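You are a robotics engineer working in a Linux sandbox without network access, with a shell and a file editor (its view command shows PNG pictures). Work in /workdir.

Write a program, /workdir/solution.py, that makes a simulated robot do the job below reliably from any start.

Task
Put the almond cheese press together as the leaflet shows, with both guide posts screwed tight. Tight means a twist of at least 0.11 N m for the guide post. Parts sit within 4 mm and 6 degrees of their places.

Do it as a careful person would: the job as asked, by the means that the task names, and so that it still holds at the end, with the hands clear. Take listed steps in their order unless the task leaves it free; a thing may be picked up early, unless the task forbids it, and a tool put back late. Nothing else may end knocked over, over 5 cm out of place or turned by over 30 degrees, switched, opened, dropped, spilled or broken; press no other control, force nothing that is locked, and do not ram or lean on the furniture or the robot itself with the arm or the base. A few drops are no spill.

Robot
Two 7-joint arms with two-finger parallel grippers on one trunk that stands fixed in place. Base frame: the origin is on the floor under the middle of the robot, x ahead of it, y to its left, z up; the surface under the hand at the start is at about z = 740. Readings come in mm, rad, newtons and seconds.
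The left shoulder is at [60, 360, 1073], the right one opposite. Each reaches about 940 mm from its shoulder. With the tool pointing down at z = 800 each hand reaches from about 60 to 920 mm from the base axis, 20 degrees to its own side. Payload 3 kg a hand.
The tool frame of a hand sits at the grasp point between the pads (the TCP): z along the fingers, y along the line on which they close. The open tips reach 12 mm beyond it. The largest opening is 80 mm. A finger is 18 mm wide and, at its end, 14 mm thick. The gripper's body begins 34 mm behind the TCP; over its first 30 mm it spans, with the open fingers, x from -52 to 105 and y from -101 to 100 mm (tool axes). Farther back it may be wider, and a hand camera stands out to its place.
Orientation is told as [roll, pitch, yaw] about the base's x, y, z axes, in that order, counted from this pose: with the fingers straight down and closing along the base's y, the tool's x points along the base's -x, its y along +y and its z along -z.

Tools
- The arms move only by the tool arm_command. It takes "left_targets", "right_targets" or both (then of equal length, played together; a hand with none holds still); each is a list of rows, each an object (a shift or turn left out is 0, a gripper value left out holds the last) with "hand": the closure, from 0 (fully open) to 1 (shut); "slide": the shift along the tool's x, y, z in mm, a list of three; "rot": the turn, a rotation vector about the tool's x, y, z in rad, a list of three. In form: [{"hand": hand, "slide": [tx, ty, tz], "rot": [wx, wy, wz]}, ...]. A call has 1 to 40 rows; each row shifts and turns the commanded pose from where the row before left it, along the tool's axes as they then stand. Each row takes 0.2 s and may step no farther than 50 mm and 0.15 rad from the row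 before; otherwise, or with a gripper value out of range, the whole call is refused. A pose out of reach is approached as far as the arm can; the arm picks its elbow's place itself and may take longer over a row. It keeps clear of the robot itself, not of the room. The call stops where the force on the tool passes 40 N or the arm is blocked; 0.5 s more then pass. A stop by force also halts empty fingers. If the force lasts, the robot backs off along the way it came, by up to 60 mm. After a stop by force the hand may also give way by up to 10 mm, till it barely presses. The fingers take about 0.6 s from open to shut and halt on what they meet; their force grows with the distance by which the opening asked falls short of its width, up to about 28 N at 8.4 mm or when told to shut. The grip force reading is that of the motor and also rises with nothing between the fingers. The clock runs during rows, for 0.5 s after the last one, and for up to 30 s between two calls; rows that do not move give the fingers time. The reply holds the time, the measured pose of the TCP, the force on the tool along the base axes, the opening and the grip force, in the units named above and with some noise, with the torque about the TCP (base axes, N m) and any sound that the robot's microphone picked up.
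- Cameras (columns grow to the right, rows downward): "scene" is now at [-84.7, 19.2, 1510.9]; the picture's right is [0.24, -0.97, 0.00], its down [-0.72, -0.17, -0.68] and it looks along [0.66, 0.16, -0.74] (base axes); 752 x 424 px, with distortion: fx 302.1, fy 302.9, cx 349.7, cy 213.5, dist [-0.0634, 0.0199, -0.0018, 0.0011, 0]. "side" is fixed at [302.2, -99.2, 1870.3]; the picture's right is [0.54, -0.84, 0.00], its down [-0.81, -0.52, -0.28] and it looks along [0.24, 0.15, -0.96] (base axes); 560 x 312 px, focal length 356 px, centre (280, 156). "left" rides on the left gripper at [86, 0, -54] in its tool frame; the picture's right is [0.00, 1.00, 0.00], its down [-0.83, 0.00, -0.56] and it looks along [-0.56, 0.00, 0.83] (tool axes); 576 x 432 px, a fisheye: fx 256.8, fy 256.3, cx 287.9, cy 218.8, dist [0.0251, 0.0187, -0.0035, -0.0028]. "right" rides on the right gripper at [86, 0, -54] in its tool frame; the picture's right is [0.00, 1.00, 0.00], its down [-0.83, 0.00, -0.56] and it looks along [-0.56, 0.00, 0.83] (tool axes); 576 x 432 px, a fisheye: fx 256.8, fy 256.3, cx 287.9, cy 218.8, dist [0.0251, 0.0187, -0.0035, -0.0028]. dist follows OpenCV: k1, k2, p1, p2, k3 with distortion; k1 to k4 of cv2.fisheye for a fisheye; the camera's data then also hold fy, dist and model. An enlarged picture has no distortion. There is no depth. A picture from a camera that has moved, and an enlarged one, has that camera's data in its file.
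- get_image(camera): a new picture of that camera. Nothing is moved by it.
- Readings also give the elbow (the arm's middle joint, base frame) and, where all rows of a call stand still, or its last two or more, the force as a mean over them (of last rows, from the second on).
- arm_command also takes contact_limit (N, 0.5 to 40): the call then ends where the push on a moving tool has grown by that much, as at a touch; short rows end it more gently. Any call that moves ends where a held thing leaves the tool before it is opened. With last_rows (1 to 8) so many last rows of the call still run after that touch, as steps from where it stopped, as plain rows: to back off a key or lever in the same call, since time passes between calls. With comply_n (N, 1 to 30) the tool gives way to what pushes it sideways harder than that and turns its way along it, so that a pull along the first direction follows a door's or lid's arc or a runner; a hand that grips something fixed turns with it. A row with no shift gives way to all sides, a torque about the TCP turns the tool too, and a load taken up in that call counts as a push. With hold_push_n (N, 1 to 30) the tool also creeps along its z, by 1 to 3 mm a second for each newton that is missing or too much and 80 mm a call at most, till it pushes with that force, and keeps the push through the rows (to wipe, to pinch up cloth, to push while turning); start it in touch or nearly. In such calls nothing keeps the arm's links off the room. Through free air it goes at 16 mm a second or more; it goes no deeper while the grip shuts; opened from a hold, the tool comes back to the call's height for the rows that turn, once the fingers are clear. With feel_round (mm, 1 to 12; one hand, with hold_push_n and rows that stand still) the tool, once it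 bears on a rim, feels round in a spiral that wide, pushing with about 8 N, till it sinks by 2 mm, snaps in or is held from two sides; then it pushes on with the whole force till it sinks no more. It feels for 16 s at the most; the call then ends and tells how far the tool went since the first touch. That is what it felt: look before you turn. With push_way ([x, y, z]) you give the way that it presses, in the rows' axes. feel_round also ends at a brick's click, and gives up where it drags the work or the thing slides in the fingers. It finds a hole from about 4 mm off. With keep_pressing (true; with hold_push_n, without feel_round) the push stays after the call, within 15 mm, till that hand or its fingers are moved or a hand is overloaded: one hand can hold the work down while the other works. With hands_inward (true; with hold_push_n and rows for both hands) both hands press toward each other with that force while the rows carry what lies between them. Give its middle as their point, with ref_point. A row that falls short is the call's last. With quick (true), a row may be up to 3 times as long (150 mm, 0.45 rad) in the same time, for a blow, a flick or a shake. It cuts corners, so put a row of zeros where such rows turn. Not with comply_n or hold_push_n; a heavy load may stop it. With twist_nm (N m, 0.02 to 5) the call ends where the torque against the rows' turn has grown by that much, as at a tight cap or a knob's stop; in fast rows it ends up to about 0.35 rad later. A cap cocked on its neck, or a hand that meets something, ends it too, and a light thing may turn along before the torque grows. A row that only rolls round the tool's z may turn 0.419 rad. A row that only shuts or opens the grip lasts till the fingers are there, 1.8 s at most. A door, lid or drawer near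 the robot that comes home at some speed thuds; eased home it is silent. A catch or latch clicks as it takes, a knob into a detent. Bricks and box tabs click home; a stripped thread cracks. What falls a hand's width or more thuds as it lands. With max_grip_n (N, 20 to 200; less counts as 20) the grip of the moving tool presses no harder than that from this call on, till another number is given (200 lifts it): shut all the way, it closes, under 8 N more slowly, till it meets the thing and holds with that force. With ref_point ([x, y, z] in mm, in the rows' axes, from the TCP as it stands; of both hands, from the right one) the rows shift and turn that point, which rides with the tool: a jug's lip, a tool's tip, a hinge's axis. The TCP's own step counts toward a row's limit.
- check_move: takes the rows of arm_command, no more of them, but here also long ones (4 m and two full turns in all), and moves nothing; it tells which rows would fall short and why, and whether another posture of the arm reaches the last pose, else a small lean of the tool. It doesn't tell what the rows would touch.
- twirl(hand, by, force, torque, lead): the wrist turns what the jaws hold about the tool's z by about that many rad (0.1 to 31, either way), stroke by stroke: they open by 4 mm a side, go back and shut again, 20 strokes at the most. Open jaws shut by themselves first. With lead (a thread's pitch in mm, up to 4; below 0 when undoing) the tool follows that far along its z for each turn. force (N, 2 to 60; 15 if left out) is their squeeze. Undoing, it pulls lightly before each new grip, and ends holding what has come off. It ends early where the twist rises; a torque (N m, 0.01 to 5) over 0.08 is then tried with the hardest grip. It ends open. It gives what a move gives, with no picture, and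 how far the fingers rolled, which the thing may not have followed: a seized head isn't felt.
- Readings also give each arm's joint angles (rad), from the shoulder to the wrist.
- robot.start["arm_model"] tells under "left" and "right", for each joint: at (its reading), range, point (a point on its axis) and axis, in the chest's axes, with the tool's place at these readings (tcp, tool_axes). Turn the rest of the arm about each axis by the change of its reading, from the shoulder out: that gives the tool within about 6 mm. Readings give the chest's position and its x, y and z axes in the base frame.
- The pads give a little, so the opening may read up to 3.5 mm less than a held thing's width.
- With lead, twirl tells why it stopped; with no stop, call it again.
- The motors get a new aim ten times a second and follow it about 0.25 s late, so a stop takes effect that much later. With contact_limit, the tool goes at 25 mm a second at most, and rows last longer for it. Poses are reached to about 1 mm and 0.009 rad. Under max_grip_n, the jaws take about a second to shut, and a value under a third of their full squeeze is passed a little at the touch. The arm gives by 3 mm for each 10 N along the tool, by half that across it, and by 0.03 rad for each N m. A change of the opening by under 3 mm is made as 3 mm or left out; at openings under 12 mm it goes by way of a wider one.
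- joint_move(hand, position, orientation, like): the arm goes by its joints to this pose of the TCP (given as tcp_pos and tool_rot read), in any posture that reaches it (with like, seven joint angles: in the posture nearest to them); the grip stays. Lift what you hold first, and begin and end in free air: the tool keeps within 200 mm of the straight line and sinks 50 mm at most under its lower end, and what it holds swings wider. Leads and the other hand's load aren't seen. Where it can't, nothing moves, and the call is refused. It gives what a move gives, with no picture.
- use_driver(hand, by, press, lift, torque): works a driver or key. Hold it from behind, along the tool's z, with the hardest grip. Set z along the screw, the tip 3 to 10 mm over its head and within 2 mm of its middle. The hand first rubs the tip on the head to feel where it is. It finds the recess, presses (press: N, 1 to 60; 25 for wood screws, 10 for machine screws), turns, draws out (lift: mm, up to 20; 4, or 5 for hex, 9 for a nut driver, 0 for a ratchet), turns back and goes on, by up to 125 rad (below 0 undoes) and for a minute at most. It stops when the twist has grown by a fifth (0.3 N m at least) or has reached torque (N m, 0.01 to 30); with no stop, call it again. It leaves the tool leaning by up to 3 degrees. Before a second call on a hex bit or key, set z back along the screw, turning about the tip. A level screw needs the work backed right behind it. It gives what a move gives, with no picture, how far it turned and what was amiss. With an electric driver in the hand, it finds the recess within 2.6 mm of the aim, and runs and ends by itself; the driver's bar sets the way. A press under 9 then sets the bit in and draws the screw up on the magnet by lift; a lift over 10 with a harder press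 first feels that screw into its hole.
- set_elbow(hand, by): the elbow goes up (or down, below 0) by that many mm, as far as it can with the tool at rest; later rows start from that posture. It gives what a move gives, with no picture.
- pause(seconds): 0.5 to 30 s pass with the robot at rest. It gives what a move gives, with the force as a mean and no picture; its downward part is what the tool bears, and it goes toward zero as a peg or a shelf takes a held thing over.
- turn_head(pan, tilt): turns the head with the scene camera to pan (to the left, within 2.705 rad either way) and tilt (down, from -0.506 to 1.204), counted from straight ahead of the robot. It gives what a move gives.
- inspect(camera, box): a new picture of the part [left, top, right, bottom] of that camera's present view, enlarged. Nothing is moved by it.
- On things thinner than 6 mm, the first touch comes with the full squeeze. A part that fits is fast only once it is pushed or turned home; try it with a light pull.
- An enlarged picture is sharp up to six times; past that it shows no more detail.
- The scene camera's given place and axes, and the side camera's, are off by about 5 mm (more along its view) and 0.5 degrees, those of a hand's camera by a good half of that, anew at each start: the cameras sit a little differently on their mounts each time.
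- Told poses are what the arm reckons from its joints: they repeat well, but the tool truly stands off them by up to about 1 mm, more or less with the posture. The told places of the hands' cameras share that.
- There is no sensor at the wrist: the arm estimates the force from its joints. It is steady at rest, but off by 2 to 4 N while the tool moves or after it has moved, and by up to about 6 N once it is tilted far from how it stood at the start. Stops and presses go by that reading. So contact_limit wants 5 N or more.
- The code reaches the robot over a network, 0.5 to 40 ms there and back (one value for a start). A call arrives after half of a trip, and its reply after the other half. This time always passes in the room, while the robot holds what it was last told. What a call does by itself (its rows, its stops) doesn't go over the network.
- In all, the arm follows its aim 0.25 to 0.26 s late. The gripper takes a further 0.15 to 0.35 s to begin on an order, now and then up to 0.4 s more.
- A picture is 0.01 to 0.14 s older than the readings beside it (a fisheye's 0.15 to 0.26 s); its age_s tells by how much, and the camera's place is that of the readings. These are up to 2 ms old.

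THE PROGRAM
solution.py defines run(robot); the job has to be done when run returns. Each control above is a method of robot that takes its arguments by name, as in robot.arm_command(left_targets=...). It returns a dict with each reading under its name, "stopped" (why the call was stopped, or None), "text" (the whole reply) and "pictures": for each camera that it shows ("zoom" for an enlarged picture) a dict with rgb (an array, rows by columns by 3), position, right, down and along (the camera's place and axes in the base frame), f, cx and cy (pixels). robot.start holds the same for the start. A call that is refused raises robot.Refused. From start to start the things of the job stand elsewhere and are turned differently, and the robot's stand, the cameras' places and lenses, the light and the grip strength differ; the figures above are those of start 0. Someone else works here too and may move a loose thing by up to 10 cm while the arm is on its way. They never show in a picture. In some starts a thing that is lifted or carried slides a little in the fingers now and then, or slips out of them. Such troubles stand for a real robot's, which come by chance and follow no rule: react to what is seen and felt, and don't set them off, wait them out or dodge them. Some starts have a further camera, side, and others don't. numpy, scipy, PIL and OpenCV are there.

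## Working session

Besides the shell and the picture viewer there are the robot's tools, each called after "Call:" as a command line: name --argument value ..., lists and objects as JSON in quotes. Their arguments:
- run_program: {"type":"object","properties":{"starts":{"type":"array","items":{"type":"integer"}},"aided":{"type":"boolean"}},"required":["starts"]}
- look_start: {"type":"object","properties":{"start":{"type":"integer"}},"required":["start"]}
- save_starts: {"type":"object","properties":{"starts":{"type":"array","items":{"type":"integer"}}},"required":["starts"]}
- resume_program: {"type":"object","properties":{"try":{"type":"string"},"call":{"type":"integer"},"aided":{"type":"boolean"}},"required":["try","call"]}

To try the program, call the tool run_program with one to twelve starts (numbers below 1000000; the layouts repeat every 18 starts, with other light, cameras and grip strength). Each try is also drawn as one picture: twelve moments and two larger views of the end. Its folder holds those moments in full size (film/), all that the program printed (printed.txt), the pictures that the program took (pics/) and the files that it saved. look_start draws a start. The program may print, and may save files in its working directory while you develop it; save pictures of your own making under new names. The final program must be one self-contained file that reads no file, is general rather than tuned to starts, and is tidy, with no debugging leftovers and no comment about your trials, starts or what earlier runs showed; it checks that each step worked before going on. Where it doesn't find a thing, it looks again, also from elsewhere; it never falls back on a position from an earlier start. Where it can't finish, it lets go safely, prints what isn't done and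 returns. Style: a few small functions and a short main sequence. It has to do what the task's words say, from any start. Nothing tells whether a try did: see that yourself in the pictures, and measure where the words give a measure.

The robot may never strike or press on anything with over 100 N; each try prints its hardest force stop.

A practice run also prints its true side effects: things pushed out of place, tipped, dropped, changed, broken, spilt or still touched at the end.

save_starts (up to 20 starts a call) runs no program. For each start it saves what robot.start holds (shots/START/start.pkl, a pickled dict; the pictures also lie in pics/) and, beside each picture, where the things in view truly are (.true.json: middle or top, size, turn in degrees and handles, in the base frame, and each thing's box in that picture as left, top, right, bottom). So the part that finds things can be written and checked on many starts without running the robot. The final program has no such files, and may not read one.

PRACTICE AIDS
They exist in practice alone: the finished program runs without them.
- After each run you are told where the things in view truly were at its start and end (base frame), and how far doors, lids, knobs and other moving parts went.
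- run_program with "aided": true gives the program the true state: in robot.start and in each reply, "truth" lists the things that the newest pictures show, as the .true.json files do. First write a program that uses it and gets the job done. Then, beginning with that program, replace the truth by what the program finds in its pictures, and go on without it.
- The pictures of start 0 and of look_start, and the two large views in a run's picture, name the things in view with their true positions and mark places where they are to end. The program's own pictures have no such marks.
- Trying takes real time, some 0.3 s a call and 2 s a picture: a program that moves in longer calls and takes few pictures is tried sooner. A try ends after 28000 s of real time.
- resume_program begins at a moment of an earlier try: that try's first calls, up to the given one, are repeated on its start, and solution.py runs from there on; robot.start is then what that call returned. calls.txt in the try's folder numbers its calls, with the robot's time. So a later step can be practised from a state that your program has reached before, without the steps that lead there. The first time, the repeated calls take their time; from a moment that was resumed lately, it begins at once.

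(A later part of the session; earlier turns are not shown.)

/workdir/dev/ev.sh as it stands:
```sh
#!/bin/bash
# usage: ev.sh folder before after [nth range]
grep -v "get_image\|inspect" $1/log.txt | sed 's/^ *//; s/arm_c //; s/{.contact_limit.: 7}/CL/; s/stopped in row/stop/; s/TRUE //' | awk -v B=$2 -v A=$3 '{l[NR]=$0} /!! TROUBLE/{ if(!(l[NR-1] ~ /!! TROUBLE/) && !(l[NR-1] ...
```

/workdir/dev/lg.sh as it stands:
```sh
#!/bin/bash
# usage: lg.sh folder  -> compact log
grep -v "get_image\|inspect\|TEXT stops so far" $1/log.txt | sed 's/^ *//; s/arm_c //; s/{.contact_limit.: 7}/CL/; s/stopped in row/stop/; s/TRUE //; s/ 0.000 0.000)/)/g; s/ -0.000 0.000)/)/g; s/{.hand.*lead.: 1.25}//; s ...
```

```bash
cd /workdir/dev; ./ev.sh ../runs/020_start117 70 6 1 2 | cut -c1-200
```

```text
----- 1
> sight  Plan(2.11 left g(0.0 -38.7 22.0 | 0.000 0.000 0.000) w2.5 from (631.5 434.3 740.0 | -1.467 0.000 0.000) to (640.7 179.3 766.0 | -1.603 0.000 0.000)) base(640.7 179.3 740.0 | 1.539 0.000 0.000
#206 t589 l 1  [637.9, 79.1, 969.1] [0.003, 0.026, -0.274] F [1.0, -1.4, -1.7] w 16.3 q [0.3 0.4 0.1] 
#207 t592 l 11  [601.9, 180.4, 963.3] [0.003, 0.0, -1.604] F [0.3, -0.6, -1.3] w 16.3 q [0.1 0.2 0.3] 
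#208 t593 l 5  [601.7, 180.9, 813.2] [0.0, 0.002, -1.599] F [0.7, -0.7, -0.3] w 16.3 q [0.1 0.5 0.2] 
fit64 base(640.7 179.4 739.5 | 1.537 0.000 0.000) d [0.17 0.01 -0.46 | 0.0000 0.0000 -0.0012] q 0.75 like 0.58 [641.0, 179.0] z[740.0, 779.0] yaw -92.0 tilt 0 err [-0.32  0.43]
fit65 base(640.9 179.0 739.3 | 1.538 0.000 0.000) d [-0.38 -0.20 -0.70 | 0.0000 0.0000 0.0003] q 0.78 like 0.63 [641.0, 179.0] z[740.0, 779.0] yaw -92.0 tilt 0 err [-0.13  0.04]
> take  tray(631.5 434.3 740.0 | 1.674 0.000 0.000) Plan(2.11 left g(0.0 -38.7 22.0 | 0.000 0.000 0.000) w2.5 from (631.5 434.3 740.0 | -1.467 0.000 0.000) to (640.9 179.0 766.0 | -1.604 0.000 0.000))
#213 t596 l 1  [601.1, 180.6, 813.0] [0.0, 0.002, -1.599] F [0.8, -0.2, -1.3] w 16.3 q [0.1 0.5 0.2] 
#214 t597 l 5  [601.8, 181.0, 963.0] [0.0, 0.002, -1.599] F [0.7, -1.3, -0.4] w 16.3 q [0.  0.2 0.3] 
#215 t599 l 8  [593.0, 430.2, 962.6] [-0.005, -0.002, -1.468] F [1.2, -1.2, 0.4] w 16.3 q [-0.2  0.1  0.1] 
#216 t601 l 5  [592.9, 430.7, 822.5] [0.002, 0.002, -1.468] F [1.3, -2.2, -0.9] w 16.3 q [-0.2  0.4  0.1] 
> glance  left tray(631.5 434.3 740.0 | -1.467 0.000 0.000)
fit66 tray(630.9 434.4 738.9 | -1.470 0.000 0.000) d [0.01 0.88 -1.10 | 0.0000 0.0000 0.0021] q 0.78 like 0.65 [632.0, 434.0] z[740.0, 764.0] yaw -84.0 tilt 0 err [-1.15  0.37]
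fit67 tray(631.2 434.2 739.1 | -1.469 0.000 0.000) d [0.23 0.33 -0.91 | 0.0000 0.0000 0.0057] q 0.73 like 0.60 [632.0, 434.0] z[740.0, 764.0] yaw -84.0 tilt 0 err [-0.8   0.17]
#221 t607 l 21 CL [593.1, 430.2, 762.2] [0.0, 0.0, -1.468] F [0.2, -0.6, -0.3] w 16.3 q [-0.2  0.6  0.1] 
#222 t608 l 1  [593.0, 430.1, 762.3] [0.0, 0.0, -1.468] F [0.2, -1.3, 0.1] w 2.6 q [-0.2  0.6  0.1] 
#223 t610 l 4  [592.6, 430.0, 791.7] [-0.002, 0.0, -1.468] F [-0.4, -0.6, -2.7] w 2.6 q [-0.2  0.5  0.1] 
> check_hold left
fit68 tray(630.5 434.0 770.1 | -1.468 -0.001 -0.002) d [0.07 -0.77 0.66 | 0.0002 -0.0009 0.0005] q 0.52 like 0.43 [631.0, 434.0] z[769.0, 794.0] yaw -84.0 tilt 0 err [-0.53 -0.  ]
fit69 tray(630.6 433.4 768.3 | -1.470 -0.004 -0.000) d [-0.82 -0.71 0.35 | 0.0016 -0.0039 -0.0024] q 0.67 like 0.54 [631.0, 434.0] z[769.0, 794.0] yaw -84.0 tilt 0 err [-0.4 -0.6]
hold tray [0.32 -0.74 -1.51 | 0.0016 -0.0039 -0.0024] [631.0, 434.0] z[769.0, 794.0] yaw -84.0 tilt 0 err [-0.4 -0.6]
> insert  left (640.9 179.0 766.0 | -1.604 0.000 0.000)
#226 t612 l 6  [591.5, 429.4, 971.4] [-0.004, 0.0, -1.468] F [1.3, -1.6, -4.3] w 2.6 q [-0.2  0.1  0.1] 
#227 t615 l 9  [433.3, 180.5, 970.8] [0.005, 0.009, -1.604] F [1.7, -0.8, -1.9] w 2.6 q [ 0.1 -0.3  0.4] 
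#228 t616 l 5  [603.3, 182.4, 971.0] [0.001, 0.002, -1.604] F [2.3, -1.8, -1.3] w 2.6 q [0.  0.2 0.3] 
#229 t618 l 5  [602.8, 179.8, 819.7] [-0.003, 0.002, -1.597] F [0.3, -0.4, -2.3] w 2.6 q [0.1 0.5 0.3] 
> check_hold left
fit70 tray(640.6 178.6 796.4 | -1.600 -0.002 -0.001) d [-0.20 -0.13 0.01 | 0.0000 -0.0002 -0.0003] q 0.66 like 0.53 [641.0, 178.0] z[797.0, 822.0] yaw -92.0 tilt 0 err [-0.42  0.57]
fit71 tray(640.5 178.6 796.5 | -1.600 -0.003 -0.002) d [-0.23 -0.16 0.04 | -0.0002 -0.0011 -0.0001] q 0.65 like 0.51 [641.0, 178.0] z[797.0, 822.0] yaw -92.0 tilt 0 err [-0.46  0.6 ]
hold tray [0.10 -0.87 -1.51 | 0.0016 -0.0041 -0.0027] [641.0, 178.0] z[797.0, 822.0] yaw -92.0 tilt 0 err [-0.42  0.57]
> bring_down left (640.9 179.0 766.0 | -1.604 0.000 0.000) 5
#232 t620 l 1  [602.9, 179.5, 808.1] [-0.003, 0.002, -1.599] F [-0.2, -1.9, -1.5] w 2.6 q [0.1 0.5 0.2] 
#233 t621 l 3  [603.6, 180.8, 799.3] [-0.003, 0.002, -1.597] F [0.3, -0.6, -1.4] w 2.6 q [0.1 0.5 0.2] 
#234 t622 l 6 CL [603.2, 180.4, 788.3] [-0.002, 0.002, -1.597] F [0.8, -0.1, -0.1] w 2.6 q [0.1 0.6 0.2] stop 6 (left hand): the force on the tool changed by as much as was asked; the c
= bring_down -1.2196533417056798
> release left
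#235 t624 l 1  [603.2, 180.4, 788.2] [-0.002, 0.002, -1.597] F [1.1, -0.1, -0.3] w 16.6 q [0.1 0.6 0.2] 
#236 t624 l 2  [602.5, 180.3, 848.4] [-0.002, 0.002, -1.597] F [1.8, -2.5, -2.0] w 16.6 q [0.  0.4 0.3] 
> check_seat  left tray(641.0 179.2 764.8 | -1.600 -0.002 -0.000) (640.9 179.0 766.0 | -1.604 0.000 0.000)
fit72 tray(641.0 179.3 765.2 | -1.598 0.002 0.001) d [-0.24 0.08 -0.76 | 0.0013 0.0016 0.0059] q 0.72 like 0.60 [642.0, 179.0] z[766.0, 790.0] yaw -92.0 tilt 0 err [-1.05  0.28]
> fit  mould 38
> sight  Plan(2.61 right g(0.0 0.0 42.0 | 0.000 0.000 0.000) w58 from (721.8 -37.8 740.0 | 1.571 0.000 0.000) to (639.6 141.1 770.0 | 1.014 0.000 0.000)) tray(640.9 179.0 766.0 | -1.604 0.000 0.000) 2
#239 t627 r 1  [330.0, -709.5, 1099.9] [0.0, 0.004, -0.602] F [1.5, -0.1, 1.3] w 72.2 q [-0.1 -0.5 -0.7] 
#240 t628 l 2  [602.2, 180.7, 907.9] [-0.002, 0.002, -1.597] F [1.4, -0.2, -0.7] w 16.6 q [0.  0.3 0.3] 
#241 t632 l 18  [332.9, 710.1, 1101.0] [0.0, -0.003, 0.593] F [0.8, -0.8, -1.7] w 16.6 q [-0.7 -0.3 -0.2] 
#242 t632 l 1  [330.0, 710.4, 1099.9] [0.002, 0.002, 0.602] F [0.7, -0.9, -0.5] w 16.6 q [-0.7 -0.3 -0.2] 
#243 t634 joint l 0 {'hand': 'left', 'position': [330.0, 710.0, 1100.0], 'orientation': [0.0, 0.0, 0.6], 'like': [-0.449, -0.372, -0.426, 2.351, -0.166, 1.14, -0.176]} [329.7, 710.5, 1100.1] [0.002, 0
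#244 t640 r 27  [640.4, 140.7, 956.8] [-0.005, 0.002, 1.012] F [0.6, -0.3, 0.2] w 72.2 q [0.7 0.8 0. ] 
#245 t641 r 4  [639.4, 141.2, 837.6] [0.002, -0.004, 1.012] F [-0.3, -0.6, -0.3] w 72.2 q [0.7 1.  0. ] 
fit73 base(640.9 178.9 739.7 | 1.539 0.000 0.000) d [-0.52 -0.24 -0.34 | 0.0000 0.0000 -0.0135] q 0.79 like 0.64 [641.0, 179.0] z[740.0, 779.0] yaw -92.0 tilt 0 err [-0.1 -0.1]
fit74 tray(641.1 178.9 765.7 | -1.599 0.000 0.000) d [-0.37 -0.01 -0.29 | 0.0000 0.0000 0.0035] q 0.73 like 0.62 [642.0, 179.0] z[766.0, 790.0] yaw -92.0 tilt 0 err [-0.9  -0.11]
> take  mould(721.8 -37.8 740.0 | 0.000 0.000 0.000) Plan(2.61 right g(0.0 0.0 42.0 | 0.000 0.000 0.000) w58 from (721.8 -37.8 740.0 | 1.571 0.000 0.000) to (640.0 140.9 770.0 | 1.019 0.000 0.000))
#250 t644 r 1  [639.3, 141.1, 837.0] [0.002, -0.004, 1.012] F [0.7, -0.6, 0.0] w 72.2 q [0.7 1.  0. ] 
#251 t645 r 4  [639.6, 141.0, 971.4] [0.002, -0.004, 1.012] F [1.6, -1.3, -0.9] w 72.2 q [0.7 0.8 0.1] 
#252 t648 r 6  [721.7, -35.8, 971.9] [0.005, 0.0, 1.576] F [0.6, -0.4, -0.5] w 72.2 q [0.4 0.7 0.1] 
#253 t649 r 4  [722.5, -38.3, 843.7] [-0.002, 0.0, 1.567] F [1.0, -1.5, 1.0] w 72.2 q [0.4 0.9 0.1] 
> glance  right mould(721.8 -37.8 740.0 | 1.571 0.000 0.000)
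fit75 mould(721.9 -37.6 740.1 | 1.571 0.000 0.000) d [0.21 -0.11 0.07 | 0.0000 0.0000 0.0000] q 0.76 like 0.82 [722.0, -37.0] z[740.0, 795.0] yaw 175.0 tilt 0 err [-0.09 -0.61]
fit76 mould(721.6 -37.3 739.8 | 1.571 0.000 0.000) d [0.36 0.33 -0.19 | 0.0000 0.0000 0.0000] q 0.81 like 0.67 [722.0, -37.0] z[740.0, 795.0] yaw 175.0 tilt 0 err [-0.42 -0.25]
#258 t652 r 1  [722.2, -37.3, 842.0] [-0.002, 0.0, 1.567] F [1.2, -0.3, -0.1] w 72.2 q [0.4 0.9 0.1] 
#259 t657 r 21 CL [721.6, -37.5, 781.6] [0.0, 0.0, 1.576] F [0.9, -1.6, 0.8] w 72.2 q [0.4 1.  0.1] 
#260 t658 r 1  [721.6, -37.5, 781.5] [0.0, 0.0, 1.576] F [1.1, -1.8, 0.8] w 57.4 q [0.4 1.  0.1] 
#261 t660 r 4  [721.4, -37.2, 811.9] [0.0, 0.0, 1.576] F [1.9, -1.5, -1.4] w 57.4 q [0.4 0.9 0.1] 
> check_hold right
fit77 mould(721.0 -37.3 770.0 | 1.576 -0.001 0.000) d [-0.33 0.35 -0.43 | 0.0001 -0.0012 -0.0000] q 0.76 like 0.57 [721.0, -37.0] z[770.0, 825.0] yaw 175.0 tilt 0 err [ 0.05 -0.28]
fit78 mould(721.0 -37.2 770.1 | 1.576 0.016 0.000) d [0.37 0.35 -0.34 | 0.0005 0.0011 0.0000] q 0.70 like 0.49 [721.0, -37.0] z[770.0, 825.0] yaw 175.0 tilt 0 err [ 0.05 -0.22]
hold mould [-0.13 0.35 0.07 | 0.0001 -0.0012 -0.0000] [721.0, -37.0] z[770.0, 825.0] yaw 175.0 tilt 0 err [ 0.05 -0.28]
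> insert  right (640.0 140.9 770.0 | 1.019 0.000 0.000)
#264 t663 r 6  [721.9, -37.2, 990.9] [0.003, -0.001, 1.576] F [0.7, -0.9, -0.2] w 4.8 q [0.4 0.7 0.1] stop 6 (right hand): the held thing left the tool; the commanded pose is now the
TEXT heard: thud / stop 6 (right hand): the held thing left the tool; the commanded pose is now the measured one
!! TROUBLE the right hand was stopped: stop 6 (right hand): the held thing left the tool; the commanded pose is now the measured one
!! TROUBLE the right hand was stopped: stop 6 (right hand): the held thing left the tool; the commanded pose is now the measured one
> let_go  right
> release right
#266 t665 r 1  [722.2, -37.2, 991.0] [0.002, -0.001, 1.576] F [0.0, -0.6, -0.4] w 71.8 q [0.4 0.7 0.1] 
#267 t666 r 2  [721.8, -37.5, 1051.0] [0.002, -0.001, 1.576] F [1.2, 0.2, -1.4] w 71.8 q [0.4 0.6 0.1] 
> survey 
----- 2
#423 t873 r 1  [642.5, 139.8, 920.1] [0.004, 0.005, 2.061] F [0.0, 0.2, 0.7] w 22.9 q [ 0.8  0.9 -0.1] 
> check_hold right
fit116 follower(641.4 140.1 849.7 | 2.061 0.004 0.004) d [0.02 -0.01 -0.06 | 0.0001 -0.0006 -0.0000] q 0.87 like 0.62 [642.0, 140.0] z[850.0, 926.0] yaw 127.0 tilt 0 err [-0.56  0.08]
fit117 follower(641.4 140.1 850.0 | 2.061 -0.003 0.005) d [0.04 -0.01 0.17 | 0.0007 -0.0073 -0.0000] q 0.87 like 0.63 [642.0, 140.0] z[850.0, 926.0] yaw 127.0 tilt 0 err [-0.57  0.1 ]
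hold follower [0.96 0.43 -0.26 | 0.0001 -0.0013 -0.0000] [642.0, 140.0] z[850.0, 926.0] yaw 127.0 tilt 0 err [-0.56  0.08]
> bring_down right (641.4 140.2 774.0 | 2.065 0.000 0.000) 51
#426 t874 r 1  [642.2, 138.9, 910.4] [-0.004, 0.003, 2.067] F [0.9, -1.0, -0.6] w 22.9 q [ 0.8  0.9 -0.1] 
#427 t875 r 1  [642.3, 140.4, 908.1] [-0.004, 0.003, 2.068] F [0.0, -0.8, -0.4] w 22.9 q [ 0.8  0.9 -0.1] 
#428 t876 r 1  [641.9, 139.0, 909.2] [0.004, 0.0, 2.06] F [0.6, -0.7, -0.2] w 22.9 q [ 0.8  0.9 -0.1] 
#429 t877 r 3  [642.5, 139.5, 899.2] [0.002, 0.002, 2.061] F [0.7, 0.2, 0.2] w 22.9 q [ 0.8  0.9 -0.1] 
#430 t879 r 21 CL [642.8, 139.8, 894.4] [0.0, 0.002, 2.061] F [0.9, -1.0, -0.3] w 22.9 q [ 0.7  0.9 -0.1] stop 5 (right hand): the force on the tool changed by as much as was asked; the 
= bring_down 50.13948407793487
#431 t881 r 10 {'hold_push_n': 11, 'push_way': [-0.0019999986666669333, 1.0842021724855044e-19, 0.9999980000006666]} [643.1, 140.3, 894.0] [-0.002, 0.003, 2.061] F [0.4, -2.5, 10.1] w 22.9 q [ 0.7  0.
> check_hold right
fit118 follower(642.5 140.9 823.9 | 2.061 -0.000 -0.002) d [-0.30 0.08 0.17 | 0.0006 0.0001 -0.0000] q 0.80 like 0.59 [643.0, 141.0] z[825.0, 900.0] yaw 127.0 tilt 0 err [-0.48 -0.15]
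fit119 follower(642.5 140.8 824.0 | 2.061 -0.001 -0.001) d [-0.32 0.10 0.22 | 0.0017 -0.0010 -0.0000] q 0.81 like 0.59 [643.0, 141.0] z[825.0, 900.0] yaw 127.0 tilt 0 err [-0.5  -0.18]
hold follower [0.66 0.46 -0.09 | 0.0007 -0.0012 -0.0000] [643.0, 141.0] z[825.0, 900.0] yaw 127.0 tilt 0 err [-0.48 -0.15]
#434 t899 r 10 {'hold_push_n': 11, 'push_way': [-0.0009999998333333417, 0.0029999940000044, 0.999995000005667], 'feel_round': 3} [642.9, 137.4, 894.5] [-0.005, -0.004, 2.048] F [3.3, -0.2, 5.8] w 22.9
TEXT the right tool went since the first touch: [-0.1, -3.3, 0.0]
#435 t900 r 19 CL [642.2, 136.7, 894.2] [-0.002, -0.002, 2.054] F [0.9, 0.0, -0.2] w 22.9 q [ 0.7  0.9 -0. ] stop 3 (right hand): the force on the tool changed by as much as was asked; the 
> check_hold right
fit120 follower(641.8 136.8 824.4 | 2.063 -0.002 -0.001) d [-0.40 -0.06 0.26 | 0.0001 0.0006 -0.0000] q 0.81 like 0.61 [642.0, 137.0] z[825.0, 900.0] yaw 127.0 tilt 0 err [-0.17 -0.18]
fit121 follower(641.9 136.7 824.3 | 2.063 0.003 -0.001) d [-0.50 -0.05 0.15 | 0.0004 0.0051 -0.0000] q 0.81 like 0.61 [642.0, 137.0] z[825.0, 900.0] yaw 127.0 tilt 0 err [-0.13 -0.28]
hold follower [0.30 0.39 0.17 | 0.0008 -0.0006 -0.0000] [642.0, 137.0] z[825.0, 900.0] yaw 127.0 tilt 0 err [-0.17 -0.18]
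#438 t903 r 5  [641.9, 136.4, 918.4] [-0.002, -0.001, 2.063] F [1.7, 0.2, -0.5] w 22.9 q [ 0.7  0.9 -0. ] 
> check_hold right
fit122 follower(641.4 136.7 848.7 | 2.063 -0.002 -0.001) d [0.14 0.01 -0.08 | 0.0001 0.0000 -0.0000] q 0.89 like 0.61 [642.0, 137.0] z[849.0, 924.0] yaw 127.0 tilt 0 err [-0.64 -0.27]
fit123 follower(641.4 136.7 848.7 | 2.063 -0.001 -0.001) d [0.14 0.01 -0.09 | 0.0001 0.0002 -0.0000] q 0.89 like 0.61 [642.0, 137.0] z[849.0, 924.0] yaw 127.0 tilt 0 err [-0.64 -0.27]
hold follower [0.44 0.40 0.09 | 0.0009 -0.0006 -0.0000] [642.0, 137.0] z[849.0, 924.0] yaw 127.0 tilt 0 err [-0.64 -0.27]
> bring_down right (641.4 140.2 774.0 | 2.065 0.000 0.000) 51
#441 t904 r 1  [641.8, 139.9, 909.9] [-0.002, -0.001, 2.063] F [1.0, -0.4, 0.3] w 22.9 q [ 0.7  0.9 -0. ] 
#442 t905 r 3  [642.1, 139.9, 897.5] [0.002, -0.002, 2.063] F [1.5, 0.1, -0.9] w 22.9 q [ 0.7  0.9 -0. ] 
#443 t907 r 20 CL [642.0, 140.1, 894.5] [0.0, -0.002, 2.063] F [1.9, 0.0, 1.2] w 22.9 q [ 0.7  0.9 -0. ] stop 3 (right hand): the force on the tool changed by as much as was asked; the 
= bring_down 50.59134704774374
#444 t909 r 10 {'hold_push_n': 11, 'push_way': [0.0019999986666669337, -1.0842021724855044e-19, 0.9999980000006667]} [642.5, 140.7, 894.2] [0.0, -0.002, 2.063] F [0.3, -1.4, 10.4] w 22.9 q [ 0.7  0.9 
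> check_hold right
fit124 follower(642.0 141.1 824.3 | 2.063 -0.002 -0.001) d [-0.13 0.01 0.05 | 0.0001 0.0004 -0.0000] q 0.81 like 0.61 [642.0, 141.0] z[825.0, 900.0] yaw 127.0 tilt 0 err [-0.02  0.08]
fit125 follower(642.0 141.0 824.2 | 2.063 0.001 -0.001) d [-0.17 0.01 -0.04 | 0.0003 0.0036 -0.0000] q 0.81 like 0.61 [642.0, 141.0] z[825.0, 900.0] yaw 127.0 tilt 0 err [-0.    0.04]
hold follower [0.34 0.40 0.14 | 0.0010 -0.0002 -0.0000] [642.0, 141.0] z[825.0, 900.0] yaw 127.0 tilt 0 err [-0.02  0.08]
#447 t927 r 10 {'hold_push_n': 11, 'push_way': [0.0019999986666669333, 0.001999994666670934, 0.9999960000053336], 'feel_round': 3} [645.8, 141.1, 894.2] [-0.002, -0.003, 2.045] F [-0.3, 0.8, 8.3] w 22
TEXT the right tool went since the first touch: [3.0, 0.2, 0.0]
#448 t928 r 19 CL [645.7, 139.6, 894.1] [-0.004, 0.0, 2.061] F [0.2, -1.4, 0.1] w 22.9 q [0.7 0.9 0. ] stop 4 (right hand): the force on the tool changed by as much as was asked; the 
> check_hold right
fit126 follower(645.0 139.3 824.4 | 2.061 0.005 0.009) d [0.13 0.14 0.01 | 0.0010 0.0001 -0.0000] q 0.86 like 0.61 [645.0, 140.0] z[825.0, 901.0] yaw 127.0 tilt 1 err [-0.03 -0.69]
fit127 follower(644.9 139.3 824.4 | 2.061 0.006 0.011) d [0.13 0.18 -0.01 | 0.0026 0.0007 -0.0000] q 0.84 like 0.61 [645.0, 140.0] z[825.0, 901.0] yaw 127.0 tilt 1 err [-0.07 -0.72]
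hold follower [0.48 0.47 0.14 | 0.0020 -0.0001 -0.0000] [645.0, 140.0] z[825.0, 901.0] yaw 127.0 tilt 1 err [-0.03 -0.69]
#451 t930 r 5  [646.2, 139.6, 919.3] [0.007, 0.003, 2.061] F [1.4, -1.1, 0.0] w 22.9 q [0.7 0.9 0. ] 
> check_hold right
fit128 follower(645.1 139.4 849.2 | 2.061 0.003 0.009) d [0.09 0.00 -0.04 | 0.0005 -0.0001 0.0000] q 0.85 like 0.61 [645.0, 140.0] z[849.0, 925.0] yaw 127.0 tilt 1 err [ 0.06 -0.59]
fit129 follower(645.0 139.4 849.2 | 2.061 0.002 0.010) d [0.11 0.03 -0.02 | 0.0012 -0.0010 0.0000] q 0.87 like 0.61 [645.0, 140.0] z[849.0, 925.0] yaw 127.0 tilt 1 err [ 0.03 -0.59]
hold follower [0.56 0.43 0.10 | 0.0025 -0.0003 -0.0000] [645.0, 140.0] z[849.0, 925.0] yaw 127.0 tilt 1 err [ 0.06 -0.59]
> bring_down right (641.4 140.2 774.0 | 2.065 0.000 0.000) 51
#454 t932 r 1  [641.4, 138.9, 909.5] [-0.005, 0.0, 2.07] F [2.2, -1.0, 0.2] w 22.9 q [0.7 0.9 0. ] 
#455 t932 r 1  [642.5, 140.5, 908.5] [-0.003, 0.0, 2.059] F [0.3, 0.1, 0.0] w 22.9 q [0.7 0.9 0. ] 
#456 t934 r 3  [642.4, 140.6, 899.4] [-0.003, 0.0, 2.061] F [0.9, -1.1, 0.5] w 22.9 q [0.7 0.9 0. ] 
#457 t935 r 21 CL [642.4, 140.8, 894.2] [-0.005, 0.0, 2.061] F [1.2, -0.8, 0.9] w 22.9 q [0.7 0.9 0. ] stop 5 (right hand): the force on the tool changed by as much as was asked; the 
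= bring_down 50.30176704725079
#458 t938 r 10 {'hold_push_n': 11, 'push_way': [-0.0, 0.004999979166692708, 0.9999875000260416]} [642.6, 140.7, 894.0] [-0.009, -0.002, 2.061] F [0.6, 0.0, 9.4] w 22.9 q [0.7 0.9 0. ] 
> check_hold right
fit130 follower(642.3 141.3 824.1 | 2.061 -0.002 -0.006) d [-0.07 0.03 0.03 | 0.0007 0.0002 -0.0000] q 0.80 like 0.58 [642.0, 141.0] z[825.0, 900.0] yaw 127.0 tilt 0 err [0.29 0.26]
fit131 follower(642.3 141.2 824.1 | 2.061 -0.001 -0.005) d [-0.07 0.07 -0.01 | 0.0015 0.0013 -0.0000] q 0.81 like 0.58 [642.0, 141.0] z[825.0, 900.0] yaw 127.0 tilt 0 err [0.25 0.24]
hold follower [0.50 0.42 0.13 | 0.0031 -0.0001 -0.0000] [642.0, 141.0] z[825.0, 900.0] yaw 127.0 tilt 0 err [0.29 0.26]
#461 t955 r 10 {'hold_push_n': 11, 'push_way': [0.0019999986666669333, 0.008999860500741074, 0.9999575003550403], 'feel_round': 3} [642.8, 137.6, 894.2] [-0.007, -0.002, 2.042] F [2.2, -1.1, 8.1] w 22
TEXT the right tool went since the first touch: [0.1, -3.0, 0.0]
#462 t956 r 19 CL [641.9, 137.6, 894.4] [-0.007, -0.002, 2.059] F [0.9, -0.5, 0.5] w 22.9 q [0.7 0.9 0. ] stop 3 (right hand): the force on the tool changed by as much as was asked; the 
> check_hold right
fit132 follower(641.3 138.2 824.6 | 2.059 -0.002 -0.003) d [-0.20 0.12 0.13 | 0.0010 0.0004 -0.0000] q 0.84 like 0.61 [642.0, 139.0] z[825.0, 900.0] yaw 127.0 tilt 0 err [-0.74 -0.83]
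fit133 follower(641.2 138.1 824.5 | 2.059 0.002 -0.001) d [-0.24 0.18 0.02 | 0.0026 0.0040 -0.0000] q 0.84 like 0.61 [642.0, 139.0] z[825.0, 900.0] yaw 127.0 tilt 0 err [-0.78 -0.9 ]
hold follower [0.33 0.47 0.26 | 0.0041 0.0004 -0.0000] [642.0, 139.0] z[825.0, 900.0] yaw 127.0 tilt 0 err [-0.74 -0.83]
#465 t959 r 5  [641.5, 138.1, 919.2] [-0.007, -0.002, 2.059] F [0.9, -1.3, -0.8] w 22.9 q [0.7 0.9 0. ] 
!! TROUBLE the follower does not go home
!! TROUBLE the follower does not go home
> set_down  right (662.0 -118.9 740.0 | 1.047 0.000 0.000)
#467 t960 r 1  [641.7, 137.6, 924.6] [-0.007, -0.002, 2.059] F [0.5, -0.6, 0.4] w 22.9 q [0.7 0.9 0. ] 
#468 t963 r 5  [471.5, 137.9, 926.2] [-0.007, -0.002, 2.059] F [0.7, -1.1, -0.2] w 22.9 q [0.8 0.5 0.1] 
#469 t965 r 10  [663.5, -118.7, 925.3] [0.002, 0.002, 1.051] F [0.6, -0.1, -0.2] w 22.9 q [ 0.5  0.5 -0.2] 
#470 t966 r 3  [662.3, -120.0, 834.7] [-0.005, 0.0, 1.053] F [0.8, -0.2, -0.7] w 22.9 q [ 0.5  0.6 -0.2] 
```

```bash
cd /workdir/dev; ./lg.sh ../runs/020_start117 220 | awk '/held thing left/{f=1} f' | sed -n 8,120p | grep -v "^#.* [lr] [0-9]* " | cut -c1-230 | head -80; ls ../runs/020_start117 | head -20; ls ../runs/020_start117/*.pkl
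```

```text
> survey 
> find_press   
fit79 base(641.4 179.9 740.0 | 1.542) d [1.05 -0.44 0.04 | 0.0000 0.0000 0.0033] q 0.71 like 0.66 [641.0, 179.0] z[740.0, 779.0] yaw -92.0 tilt 0 err [0.38 0.94]
fit80 base(640.3 179.9 740.1 | 1.538) d [-0.51 -0.89 0.09 | 0.0000 0.0000 -0.0009] q 0.75 like 0.68 [641.0, 179.0] z[740.0, 779.0] yaw -92.0 tilt 0 err [-0.72  0.86]
fit81 base(640.3 179.6 740.2 | 1.537) d [1.21 -0.39 0.22 | 0.0000 0.0000 -0.0054] q 0.75 like 0.67 [641.0, 179.0] z[740.0, 779.0] yaw -92.0 tilt 0 err [-0.7   0.64]
> hunt  mould
LOCATE hunt082 mould [721.86 -37.34] 9s ('mould(837.6 -111.9 740.0 | 3.105)', 'mid', array([ 837.59, -111.92,  767.5 ]), 'tilt 0', array([0.65, 0.73, 0.69, 0.56, 0.64, 0.64])) [([837.0, -111.0, 767.0], 180, [740.0, 795.0
base(640.3 179.9 740.0 | 1.538) [641.0, 179.0] z[740.0, 779.0] yaw -92.0 tilt 0 err [-0.72  0.86]
post(643.6 279.8 766.0 | 1.538) [644.0, 279.0] z[766.0, 935.0] yaw -91.0 tilt 0 err [-0.43  0.81]
post(637.0 79.9 766.0 | 1.538) [638.0, 79.0] z[766.0, 935.0] yaw -136.0 tilt 0 err [-1.01  0.92]
tray(640.5 179.5 766.0 | -1.603) [642.0, 179.0] z[766.0, 790.0] yaw -92.0 tilt 0 err [-1.53  0.48]
leaflet(838.2 191.4 742.0 | -1.567 0.000 1.047) 
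board(473.5 -150.0 740.0 | 1.559) [476.0, -150.0] z[740.0, 782.0] yaw -90.0 tilt 0 err [-2.47 -0.02]
bar(347.9 -99.5 740.0 | -1.575) [350.0, -100.0] z[740.0, 756.0] yaw -90.0 tilt 0 err [-2.05  0.54]
stand(744.7 432.4 740.0 | 1.581) 
mould(797.5 -155.2 740.0 | 0.000) [798.0, -153.0] z[740.0, 795.0] yaw 151.0 tilt 0 err [-0.5  -2.18]
follower(449.5 256.3 740.0 | 0.000) [450.0, 255.0] z[740.0, 815.0] yaw 37.0 tilt 0 err [-0.5   1.26]
follower(661.5 -119.6 740.0 | 0.000) [662.0, -119.0] z[740.0, 815.0] yaw 68.0 tilt 0 err [-0.51 -0.57]
weight(440.9 76.8 740.0 | 0.000) [442.0, 76.0] z[740.0, 771.0] yaw -15.0 tilt 0 err [-1.05  0.84]
weight(616.3 -19.7 740.0 | 0.000) [617.0, -20.0] z[740.0, 771.0] yaw 153.0 tilt 0 err [-0.73  0.26]
mould(837.6 -111.9 740.0 | 3.105) [837.0, -111.0] z[740.0, 795.0] yaw -55.0 tilt 180 err [ 0.59 -0.92]
> fit  mould 38
> sight  Plan(5.19 right g(0.0 0.0 42.0 | 0.000 -0.150 0.000) w58 from (837.6 -111.9 740.0 | 0.487) to (639.2 141.5 770.0 | -0.818)) tray(640.5 179.5 766.0 | -1.603) 25
fit83 base(641.1 179.9 739.1 | 1.536) d [0.02 -0.83 -0.93 | 0.0000 0.0000 -0.0023] q 0.73 like 0.60 [641.0, 179.0] z[740.0, 779.0] yaw -92.0 tilt 0 err [0.11 0.86]
fit84 tray(641.9 179.5 764.9 | -1.602) d [-0.03 0.55 -1.09 | 0.0000 0.0000 0.0042] q 0.73 like 0.62 [642.0, 179.0] z[766.0, 790.0] yaw -92.0 tilt 0 err [-0.15  0.48]
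> take  mould(837.6 -111.9 740.0 | 3.105) Plan(5.19 right g(0.0 0.0 42.0 | 0.000 -0.150 0.000) w58 from (837.6 -111.9 740.0 | 0.487) to (640.7 141.5 770.0 | -0.816))
> glance  right mould(837.6 -111.9 740.0 | 0.487)
fit85 mould(836.1 -112.0 739.1 | 0.487) d [0.02 -0.09 -0.87 | 0.0000 0.0000 0.0000] q 0.47 like 0.45 [837.0, -111.0] z[740.0, 795.0] yaw -55.0 tilt 180 err [-0.86 -0.99]
fit86 mould(836.6 -111.4 738.7 | 0.487) d [0.65 0.29 -1.28 | 0.0000 0.0000 0.0000] q 0.47 like 0.40 [837.0, -111.0] z[740.0, 795.0] yaw -55.0 tilt 180 err [-0.41 -0.43]
> check_hold right
fit87 mould(836.4 -111.8 770.3 | 0.483 0.006 -0.002) d [0.93 0.30 0.25 | -0.0000 -0.0004 -0.0000] q 0.48 like 0.37 [837.0, -111.0] z[770.0, 825.0] yaw -55.0 tilt 180 err [-0.62 -0.76]
fit88 mould(837.0 -111.4 769.9 | 0.483 -0.018 -0.001) d [1.03 0.38 -0.19 | 0.0014 -0.0087 0.0002] q 0.45 like 0.33 [837.0, -111.0] z[770.0, 825.0] yaw -55.0 tilt 180 err [-0.02 -0.35]
hold mould [0.61 0.31 0.36 | -0.0000 -0.0004 0.0000] [837.0, -111.0] z[770.0, 825.0] yaw -55.0 tilt 180 err [-0.62 -0.76]
> insert  right (640.7 141.5 770.0 | -0.816)
> check_hold right
fit89 mould(640.3 140.8 814.8 | -0.811 -0.004 -0.002) d [-0.03 0.02 -0.03 | -0.0004 -0.0000 -0.0001] q 0.57 like 0.43 [640.0, 140.0] z[814.0, 870.0] yaw -129.0 tilt 180 err [0.26 0.75]
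fit90 mould(640.9 140.1 813.7 | -0.811 -0.025 -0.002) d [-0.56 0.04 0.32 | -0.0001 0.0090 -0.0000] q 0.60 like 0.44 [640.0, 140.0] z[814.0, 870.0] yaw -129.0 tilt 180 err [0.92 0.09]
hold mould [0.58 0.34 0.34 | -0.0005 -0.0004 0.0000] [640.0, 140.0] z[814.0, 870.0] yaw -129.0 tilt 180 err [0.26 0.75]
> bring_down right (640.7 141.5 770.0 | -0.816) 20
= bring_down 0.11804522508475657
> release right
> check_seat  right mould(640.8 141.5 770.1 | -0.813 0.003 0.001) (640.7 141.5 770.0 | -0.816)
fit91 mould(641.4 140.7 768.4 | -0.816 -0.010 0.000) d [-0.44 -0.04 -0.14 | 0.0001 -0.0100 0.0000] q 0.51 like 0.43 [641.0, 141.0] z[770.0, 825.0] yaw -129.0 tilt 180 err [ 0.38 -0.3 ]
> fit  mould -38
> sight  Plan(3.60 right g(0.0 0.0 42.0 | 0.000 -0.150 0.000) w58 from (797.4 -153.7 740.0 | 0.785) to (642.6 217.5 770.0 | 0.750)) tray(641.3 179.5 766.0 | -1.606) 25
fit92 base(640.5 179.3 739.0 | 1.532) d [-0.55 -0.86 -0.95 | 0.0000 0.0000 -0.0036] q 0.58 like 0.54 [641.0, 179.0] z[740.0, 779.0] yaw -92.0 tilt 0 err [-0.55  0.28]
fit93 tray(640.0 177.8 766.0 | -1.609) d [-0.39 -0.69 0.01 | 0.0000 0.0000 0.0005] q 0.67 like 0.54 [642.0, 179.0] z[766.0, 790.0] yaw -92.0 tilt 0 err [-2.03 -1.19]
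> take  mould(797.4 -153.7 740.0 | 0.000) Plan(3.60 right g(0.0 0.0 42.0 | 0.000 -0.150 0.000) w58 from (797.4 -153.7 740.0 | 0.785) to (641.4 215.8 770.0 | 0.747))
> glance  right mould(797.4 -153.7 740.0 | 0.785)
fit94 mould(797.3 -154.1 740.0 | 0.785) d [-0.40 -0.24 -0.01 | 0.0000 0.0000 0.0000] q 0.74 like 0.75 [798.0, -154.0] z[740.0, 795.0] yaw 151.0 tilt 0 err [-0.73 -0.13]
fit95 mould(797.3 -153.6 739.7 | 0.785) d [0.36 0.33 -0.33 | 0.0000 0.0000 0.0000] q 0.73 like 0.59 [798.0, -154.0] z[740.0, 795.0] yaw 151.0 tilt 0 err [-0.71  0.36]
> check_hold right
fit96 mould(796.8 -153.7 769.6 | 0.776 -0.001 -0.000) d [-0.17 0.34 -0.39 | -0.0000 -0.0012 -0.0000] q 0.75 like 0.53 [797.0, -154.0] z[770.0, 825.0] yaw 151.0 tilt 0 err [-0.19  0.3 ]
fit97 mould(796.9 -153.6 769.6 | 0.776 -0.004 -0.000) d [0.00 0.34 -0.43 | -0.0001 -0.0038 -0.0000] q 0.75 like 0.54 [797.0, -154.0] z[770.0, 825.0] yaw 151.0 tilt 0 err [-0.06  0.42]
hold mould [-0.31 0.34 -0.35 | -0.0000 -0.0012 -0.0000] [797.0, -154.0] z[770.0, 825.0] yaw 151.0 tilt 0 err [-0.19  0.3 ]
> insert  right (641.4 215.8 770.0 | 0.747)
> check_hold right
fit98 mould(640.9 216.6 816.3 | 0.753 -0.003 0.004) d [-0.05 0.03 -0.01 | -0.0000 -0.0005 -0.0000] q 0.75 like 0.52 [641.0, 217.0] z[816.0, 872.0] yaw 149.0 tilt 0 err [-0.12 -0.36]
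fit99 mould(640.9 216.7 816.3 | 0.753 -0.004 0.004) d [0.04 0.04 -0.03 | 0.0001 -0.0018 0.0000] q 0.76 like 0.52 [641.0, 217.0] z[816.0, 872.0] yaw 149.0 tilt 0 err [-0.06 -0.28]
hold mould [-0.39 0.37 -0.35 | -0.0000 -0.0017 0.0000] [641.0, 217.0] z[816.0, 872.0] yaw 149.0 tilt 0 err [-0.12 -0.36]
> bring_down right (641.4 215.8 770.0 | 0.747) 20
= bring_down -0.20671695422618086
> release right
calls.txt
film
film.png
fit001.jpg
fit002.jpg
fit003.jpg
fit004.jpg
fit005.jpg
fit006.jpg
fit007.jpg
fit008.jpg
fit009.jpg
fit010.jpg
fit011.jpg
fit012.jpg
fit013.jpg
fit014.jpg
fit015.jpg
fit016.jpg
fit017.jpg
../runs/020_start117/hunt082.pkl
../runs/020_start117/hunt230.pkl
```

```bash
cd /workdir/dev; cat t_hunt.py t_loc.py t_flip.py; python3 t_hunt.py ../runs/020_start117/hunt082.pkl
```

```text
import sys, pickle
from common import *
exec(''.join(open('/workdir/dev/' + f).read() for f in 'a_geom.py b_vision.py c_find.py d_arm.py e_cell.py f_plan.py g_job.py'.split()))
def unpack(ts): return [Thing(k, T, [Prism(*s) for s in ss]) for k, T, ss in ts]
def hunt_data(f):
    d = pickle.load(open(f, 'rb'))
    views = []
    for p, T, b in d['views']:
        views.append(View(p, T, unpack(b)))
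    return views, d['kind'], d['place'], unpack(d['known']), unpack(d['clues']), d['truth']
def crop(views, part, name, draw=True, size=300):
    ims = []
    for v in views:
        uv = v.pixels(part.surface()); c = (uv.min(0) + uv.max(0)) / 2; r = (uv.max(0) - uv.min(0)).max() * 0.7
        M = np.array([[size / 2 / r, 0, size / 2 - c[0] * size / 2 / r], [0, size / 2 / r, size / 2 - c[1] * size / 2 / r]])
        im = cv2.warpAffine(v.pic['rgb'], M, (size, size), flags=cv2.INTER_CUBIC)
        if draw:
            for u in v.edges([part])[1]: cv2.circle(im, tuple(int(x) for x in M @ [*u, 1]), 1, (255, 0, 255), -1)
        ims.append(im)
    cv2.imwrite(name, np.hstack(ims)[..., ::-1])
    return np.hstack(ims)
if __name__ == '__main__':
    views, kind, place, known, clues, truth = hunt_data(sys.argv[1])
    part = locate(views, kind, place, known, clues)
    print(part.T, [q for q in truth if kind in q['name']])
    cv2.imwrite('/tmp/h.png', np.vstack([crop(views, part, '/tmp/h.png', False), crop(views, part, '/tmp/h.png')])[..., ::-1])
    import resource; print('peak MB', resource.getrusage(resource.RUSAGE_SELF).ru_maxrss / 1024)
from t_hunt import *
import glob
for f in sys.argv[1:]:
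    views, kind, place, known, clues, truth = hunt_data(f)
    t0 = time.time(); a = locate(views, kind, place, known, clues)
    if not a: print(f, kind, None, [(q['centre'], q['tilt']) for q in truth if NAMES.get(q['name']) == kind]); continue
    q = min((q for q in truth if NAMES.get(q['name']) == kind), key=lambda q: norm(a.middle - q['centre']))
    print(f[8:], kind, '%.0fs' % (time.time() - t0), 'tilt %.0f true %d' % (np.degrees(lean(a.T)), q['tilt']), 'err', (a.middle - q['centre']).round(1), 'like %.2f' % np.mean([likeness(v, [a], known) for v in views]), flush=True)
from t_hunt import *
import glob
files = ['012_start13/hunt040','013_start10/hunt037','013_start11/hunt027','013_start13/hunt037','013_start15/hunt037','014_start101/hunt119','014_start102/hunt148','014_start102/hunt156','014_start104/hunt024','014_start104/hunt137',
 '014_start105/hunt104','014_start105/hunt146','014_start105/hunt215','014_start106/hunt139','014_start110/hunt071','014_start110/hunt079','014_start111/hunt024']
import os
cache = pickle.load(open('/tmp/flip.pkl','rb')) if os.path.exists('/tmp/flip.pkl') else {}
def twin(t):
    return t.at(t.T @ pose(z=t.solids[0].high if t.kind in ('board',) else max(s.high for s in t.solids), roll=np.pi))
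def ev(view, t, others, blur, spacing):
    _, uv, n = view.edges([t], others, spacing)
    if len(uv) == 0: return 0, 0
    return view.agreement(uv[None], n, blur)[0] * len(uv), len(uv)
for f in files:
    p = glob.glob('/workdir/runs/' + f + '.pkl')
    if not p: print('missing', f); continue
    try: views, kind, place, known, clues, truth = hunt_data(p[0])
    except Exception as e: print(f, e); continue
    if f not in cache:
        known2 = [t for t in known if t.distance(np.r_[place, TABLE][None]) < 350]
        things = sketches(views, kind, place, known2) + clues
        for step, keep in ((5, 10), (3, 3), (1.5, 1)):
            fits = sorted((polish(views, thing, known2, step) for thing in things), key=lambda fit: -fit[0])
            things = [thing for _, thing in fits[:keep]]
        cache[f] = things[0].T; pickle.dump(cache, open('/tmp/flip.pkl','wb'))
    a = Thing(kind, cache[f])
    q = min((q for q in truth if NAMES.get(q['name']) == kind), key=lambda q: norm(a.middle - q['centre']))
    print(f, kind, 'true tilt', q['tilt'], q['centre'])
    for t in (a, polish(views, twin(a), known, 1.5)[1]):
        E = np.array([ev(v, t, known, 0.3, 1.0) for v in views]).sum(0)
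        print('    tilt %3.0f' % np.degrees(lean(t.T)), t.middle.round(0), 'bottom %.1f' % (t.bottom() - TABLE), 'like %.3f' % np.mean([likeness(v, [t], known) for v in views]), 'sum %.0f n %d' % tuple(E), [round(E[0] - k * E[1]) for k in (0.1, 0.2, 0.3, 0.4)])
[[-9.99339723e-01 -3.63334301e-02  0.00000000e+00  8.37585534e+02]
 [ 3.63334301e-02 -9.99339723e-01  0.00000000e+00 -1.11923828e+02]
 [ 0.00000000e+00  0.00000000e+00  1.00000000e+00  7.40000000e+02]
 [ 0.00000000e+00  0.00000000e+00  0.00000000e+00  1.00000000e+00]] [{'name': 'cheese mould', 'centre': [837.0, -111.0, 767.0], 'size': [58.0, 58.0, 55.0], 'yaw': -55.0, 'tilt': 180, 'foot_top_z': [740.0, 795.0]}, {'name': 'cheese mould', 'centre': [798.0, -153.0, 767.0], 'size': [58.0, 58.0, 55.0], 'yaw': 151.0, 'tilt': 0, 'foot_top_z': [740.0, 795.0]}]
peak MB 207.63671875
```

View /tmp/h.png

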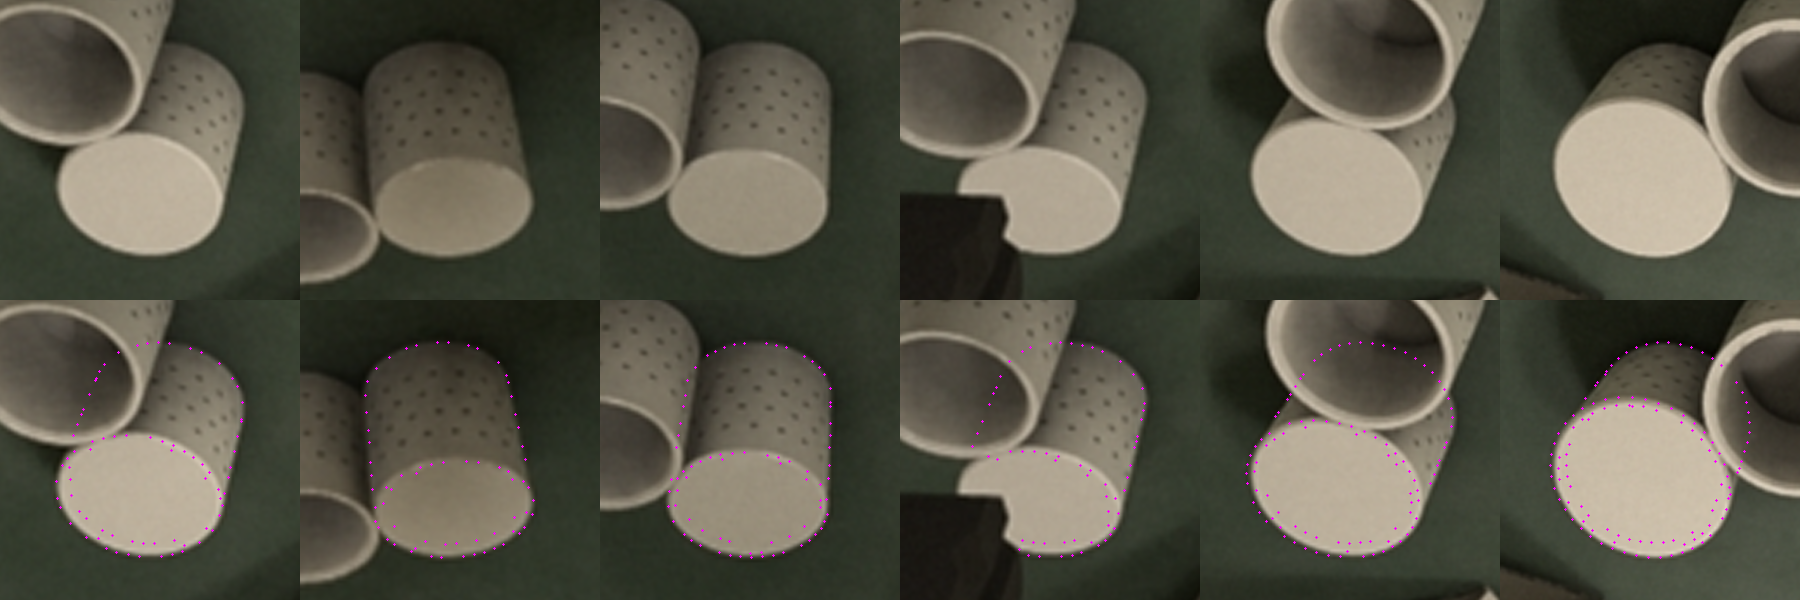

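```bash
cd /workdir/dev; grep -H "LOCATE.* mould" ../runs/*/log.txt | sed 's/.*runs\///; s/array.*)) / /' | cut -c1-260
```

```text
014_start101/log.txt:    LOCATE hunt119 mould [706.26 130.3 ] 7s ('mould(702.4 128.5 773.1 | 1.030 0.116 0.000)', 'mid',  [([711.0, 57.0, 797.0], 0, [770.0, 825.0]), ([704.0, 129.0, 800.0], 6, [769.0, 832.0])]
014_start105/log.txt:    LOCATE hunt104 mould [693.58 121.99] 8s ('mould(688.6 125.7 774.4 | -0.694 0.130 0.000)', 'mid',  [([708.0, -77.0, 767.0], 0, [740.0, 795.0]), ([693.0, 125.0, 801.0], 7, [768.0, 833.0])]
014_start105/log.txt:    LOCATE hunt122 mould [693.58 121.91] 8s ('mould(688.3 123.7 773.4 | -0.318 0.115 -0.000)', 'mid',  [([708.0, -77.0, 767.0], 0, [740.0, 795.0]), ([692.0, 124.0, 800.0], 6, [769.0, 832.0])]
014_start105/log.txt:    LOCATE hunt146 mould [571.87  70.06] 8s ('mould(487.4 82.8 783.4 | -2.950 1.284 -3.142)', 'mid',  [([515.0, 89.0, 775.0], 73, [729.0, 821.0]), ([694.0, 122.0, 797.0], 0, [770.0, 825.0])]
014_start107/log.txt:    LOCATE hunt104 mould [658.66 125.27] 8s ('mould(655.6 129.8 774.1 | -1.147 0.119 0.000)', 'mid',  [([702.0, -114.0, 767.0], 0, [740.0, 795.0]), ([655.0, 128.0, 800.0], 6, [770.0, 831.0])]
014_start111/log.txt:    LOCATE hunt135 mould [656.91  92.96] 8s ('mould(653.4 96.7 773.4 | -0.733 0.129 0.000)', 'mid',  [([657.0, 96.0, 800.0], 6, [769.0, 832.0]), ([664.0, 19.0, 797.0], 0, [770.0, 825.0])]
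019_start107/log.txt:    LOCATE hunt074 mould [510.32 -27.29] 12s ('mould(498.8 -33.9 740.0 | -1.171 0.000 0.000)', 'mid',  [([702.0, -114.0, 767.0], 0, [740.0, 795.0]), ([499.0, -34.0, 767.0], 0, [740.0, 795.0])]
019_start112/log.txt:    LOCATE hunt089 mould [ 619.42 -159.65] 11s ('mould(654.1 -98.9 740.0 | 0.223 0.000 0.000)', 'mid',  [([653.0, -100.0, 767.0], 0, [740.0, 795.0]), ([661.0, 134.0, 797.0], 0, [770.0, 825.0])]
019_start113/log.txt:    LOCATE hunt089 mould [ 493.81 -196.05] 11s ('mould(514.9 -274.2 740.0 | -0.762 0.000 0.000)', 'mid',  [([647.0, -4.0, 797.0], 0, [770.0, 825.0]), ([516.0, -275.0, 767.0], 0, [740.0, 795.0])]
020_start117/log.txt:    LOCATE hunt082 mould [721.86 -37.34] 9s ('mould(837.6 -111.9 740.0 | 3.105 0.000 0.000)', 'mid',  [([837.0, -111.0, 767.0], 180, [740.0, 795.0]), ([798.0, -153.0, 767.0], 0, [740.0, 795.0])]
020_start121/log.txt:    LOCATE hunt076 mould [665.65 -60.15] 9s ('mould(664.8 -61.4 740.0 | -1.094 0.000 0.000)', 'mid',  [([564.0, -193.0, 767.0], 0, [740.0, 795.0]), ([665.0, -62.0, 767.0], 0, [740.0, 795.0])]
```

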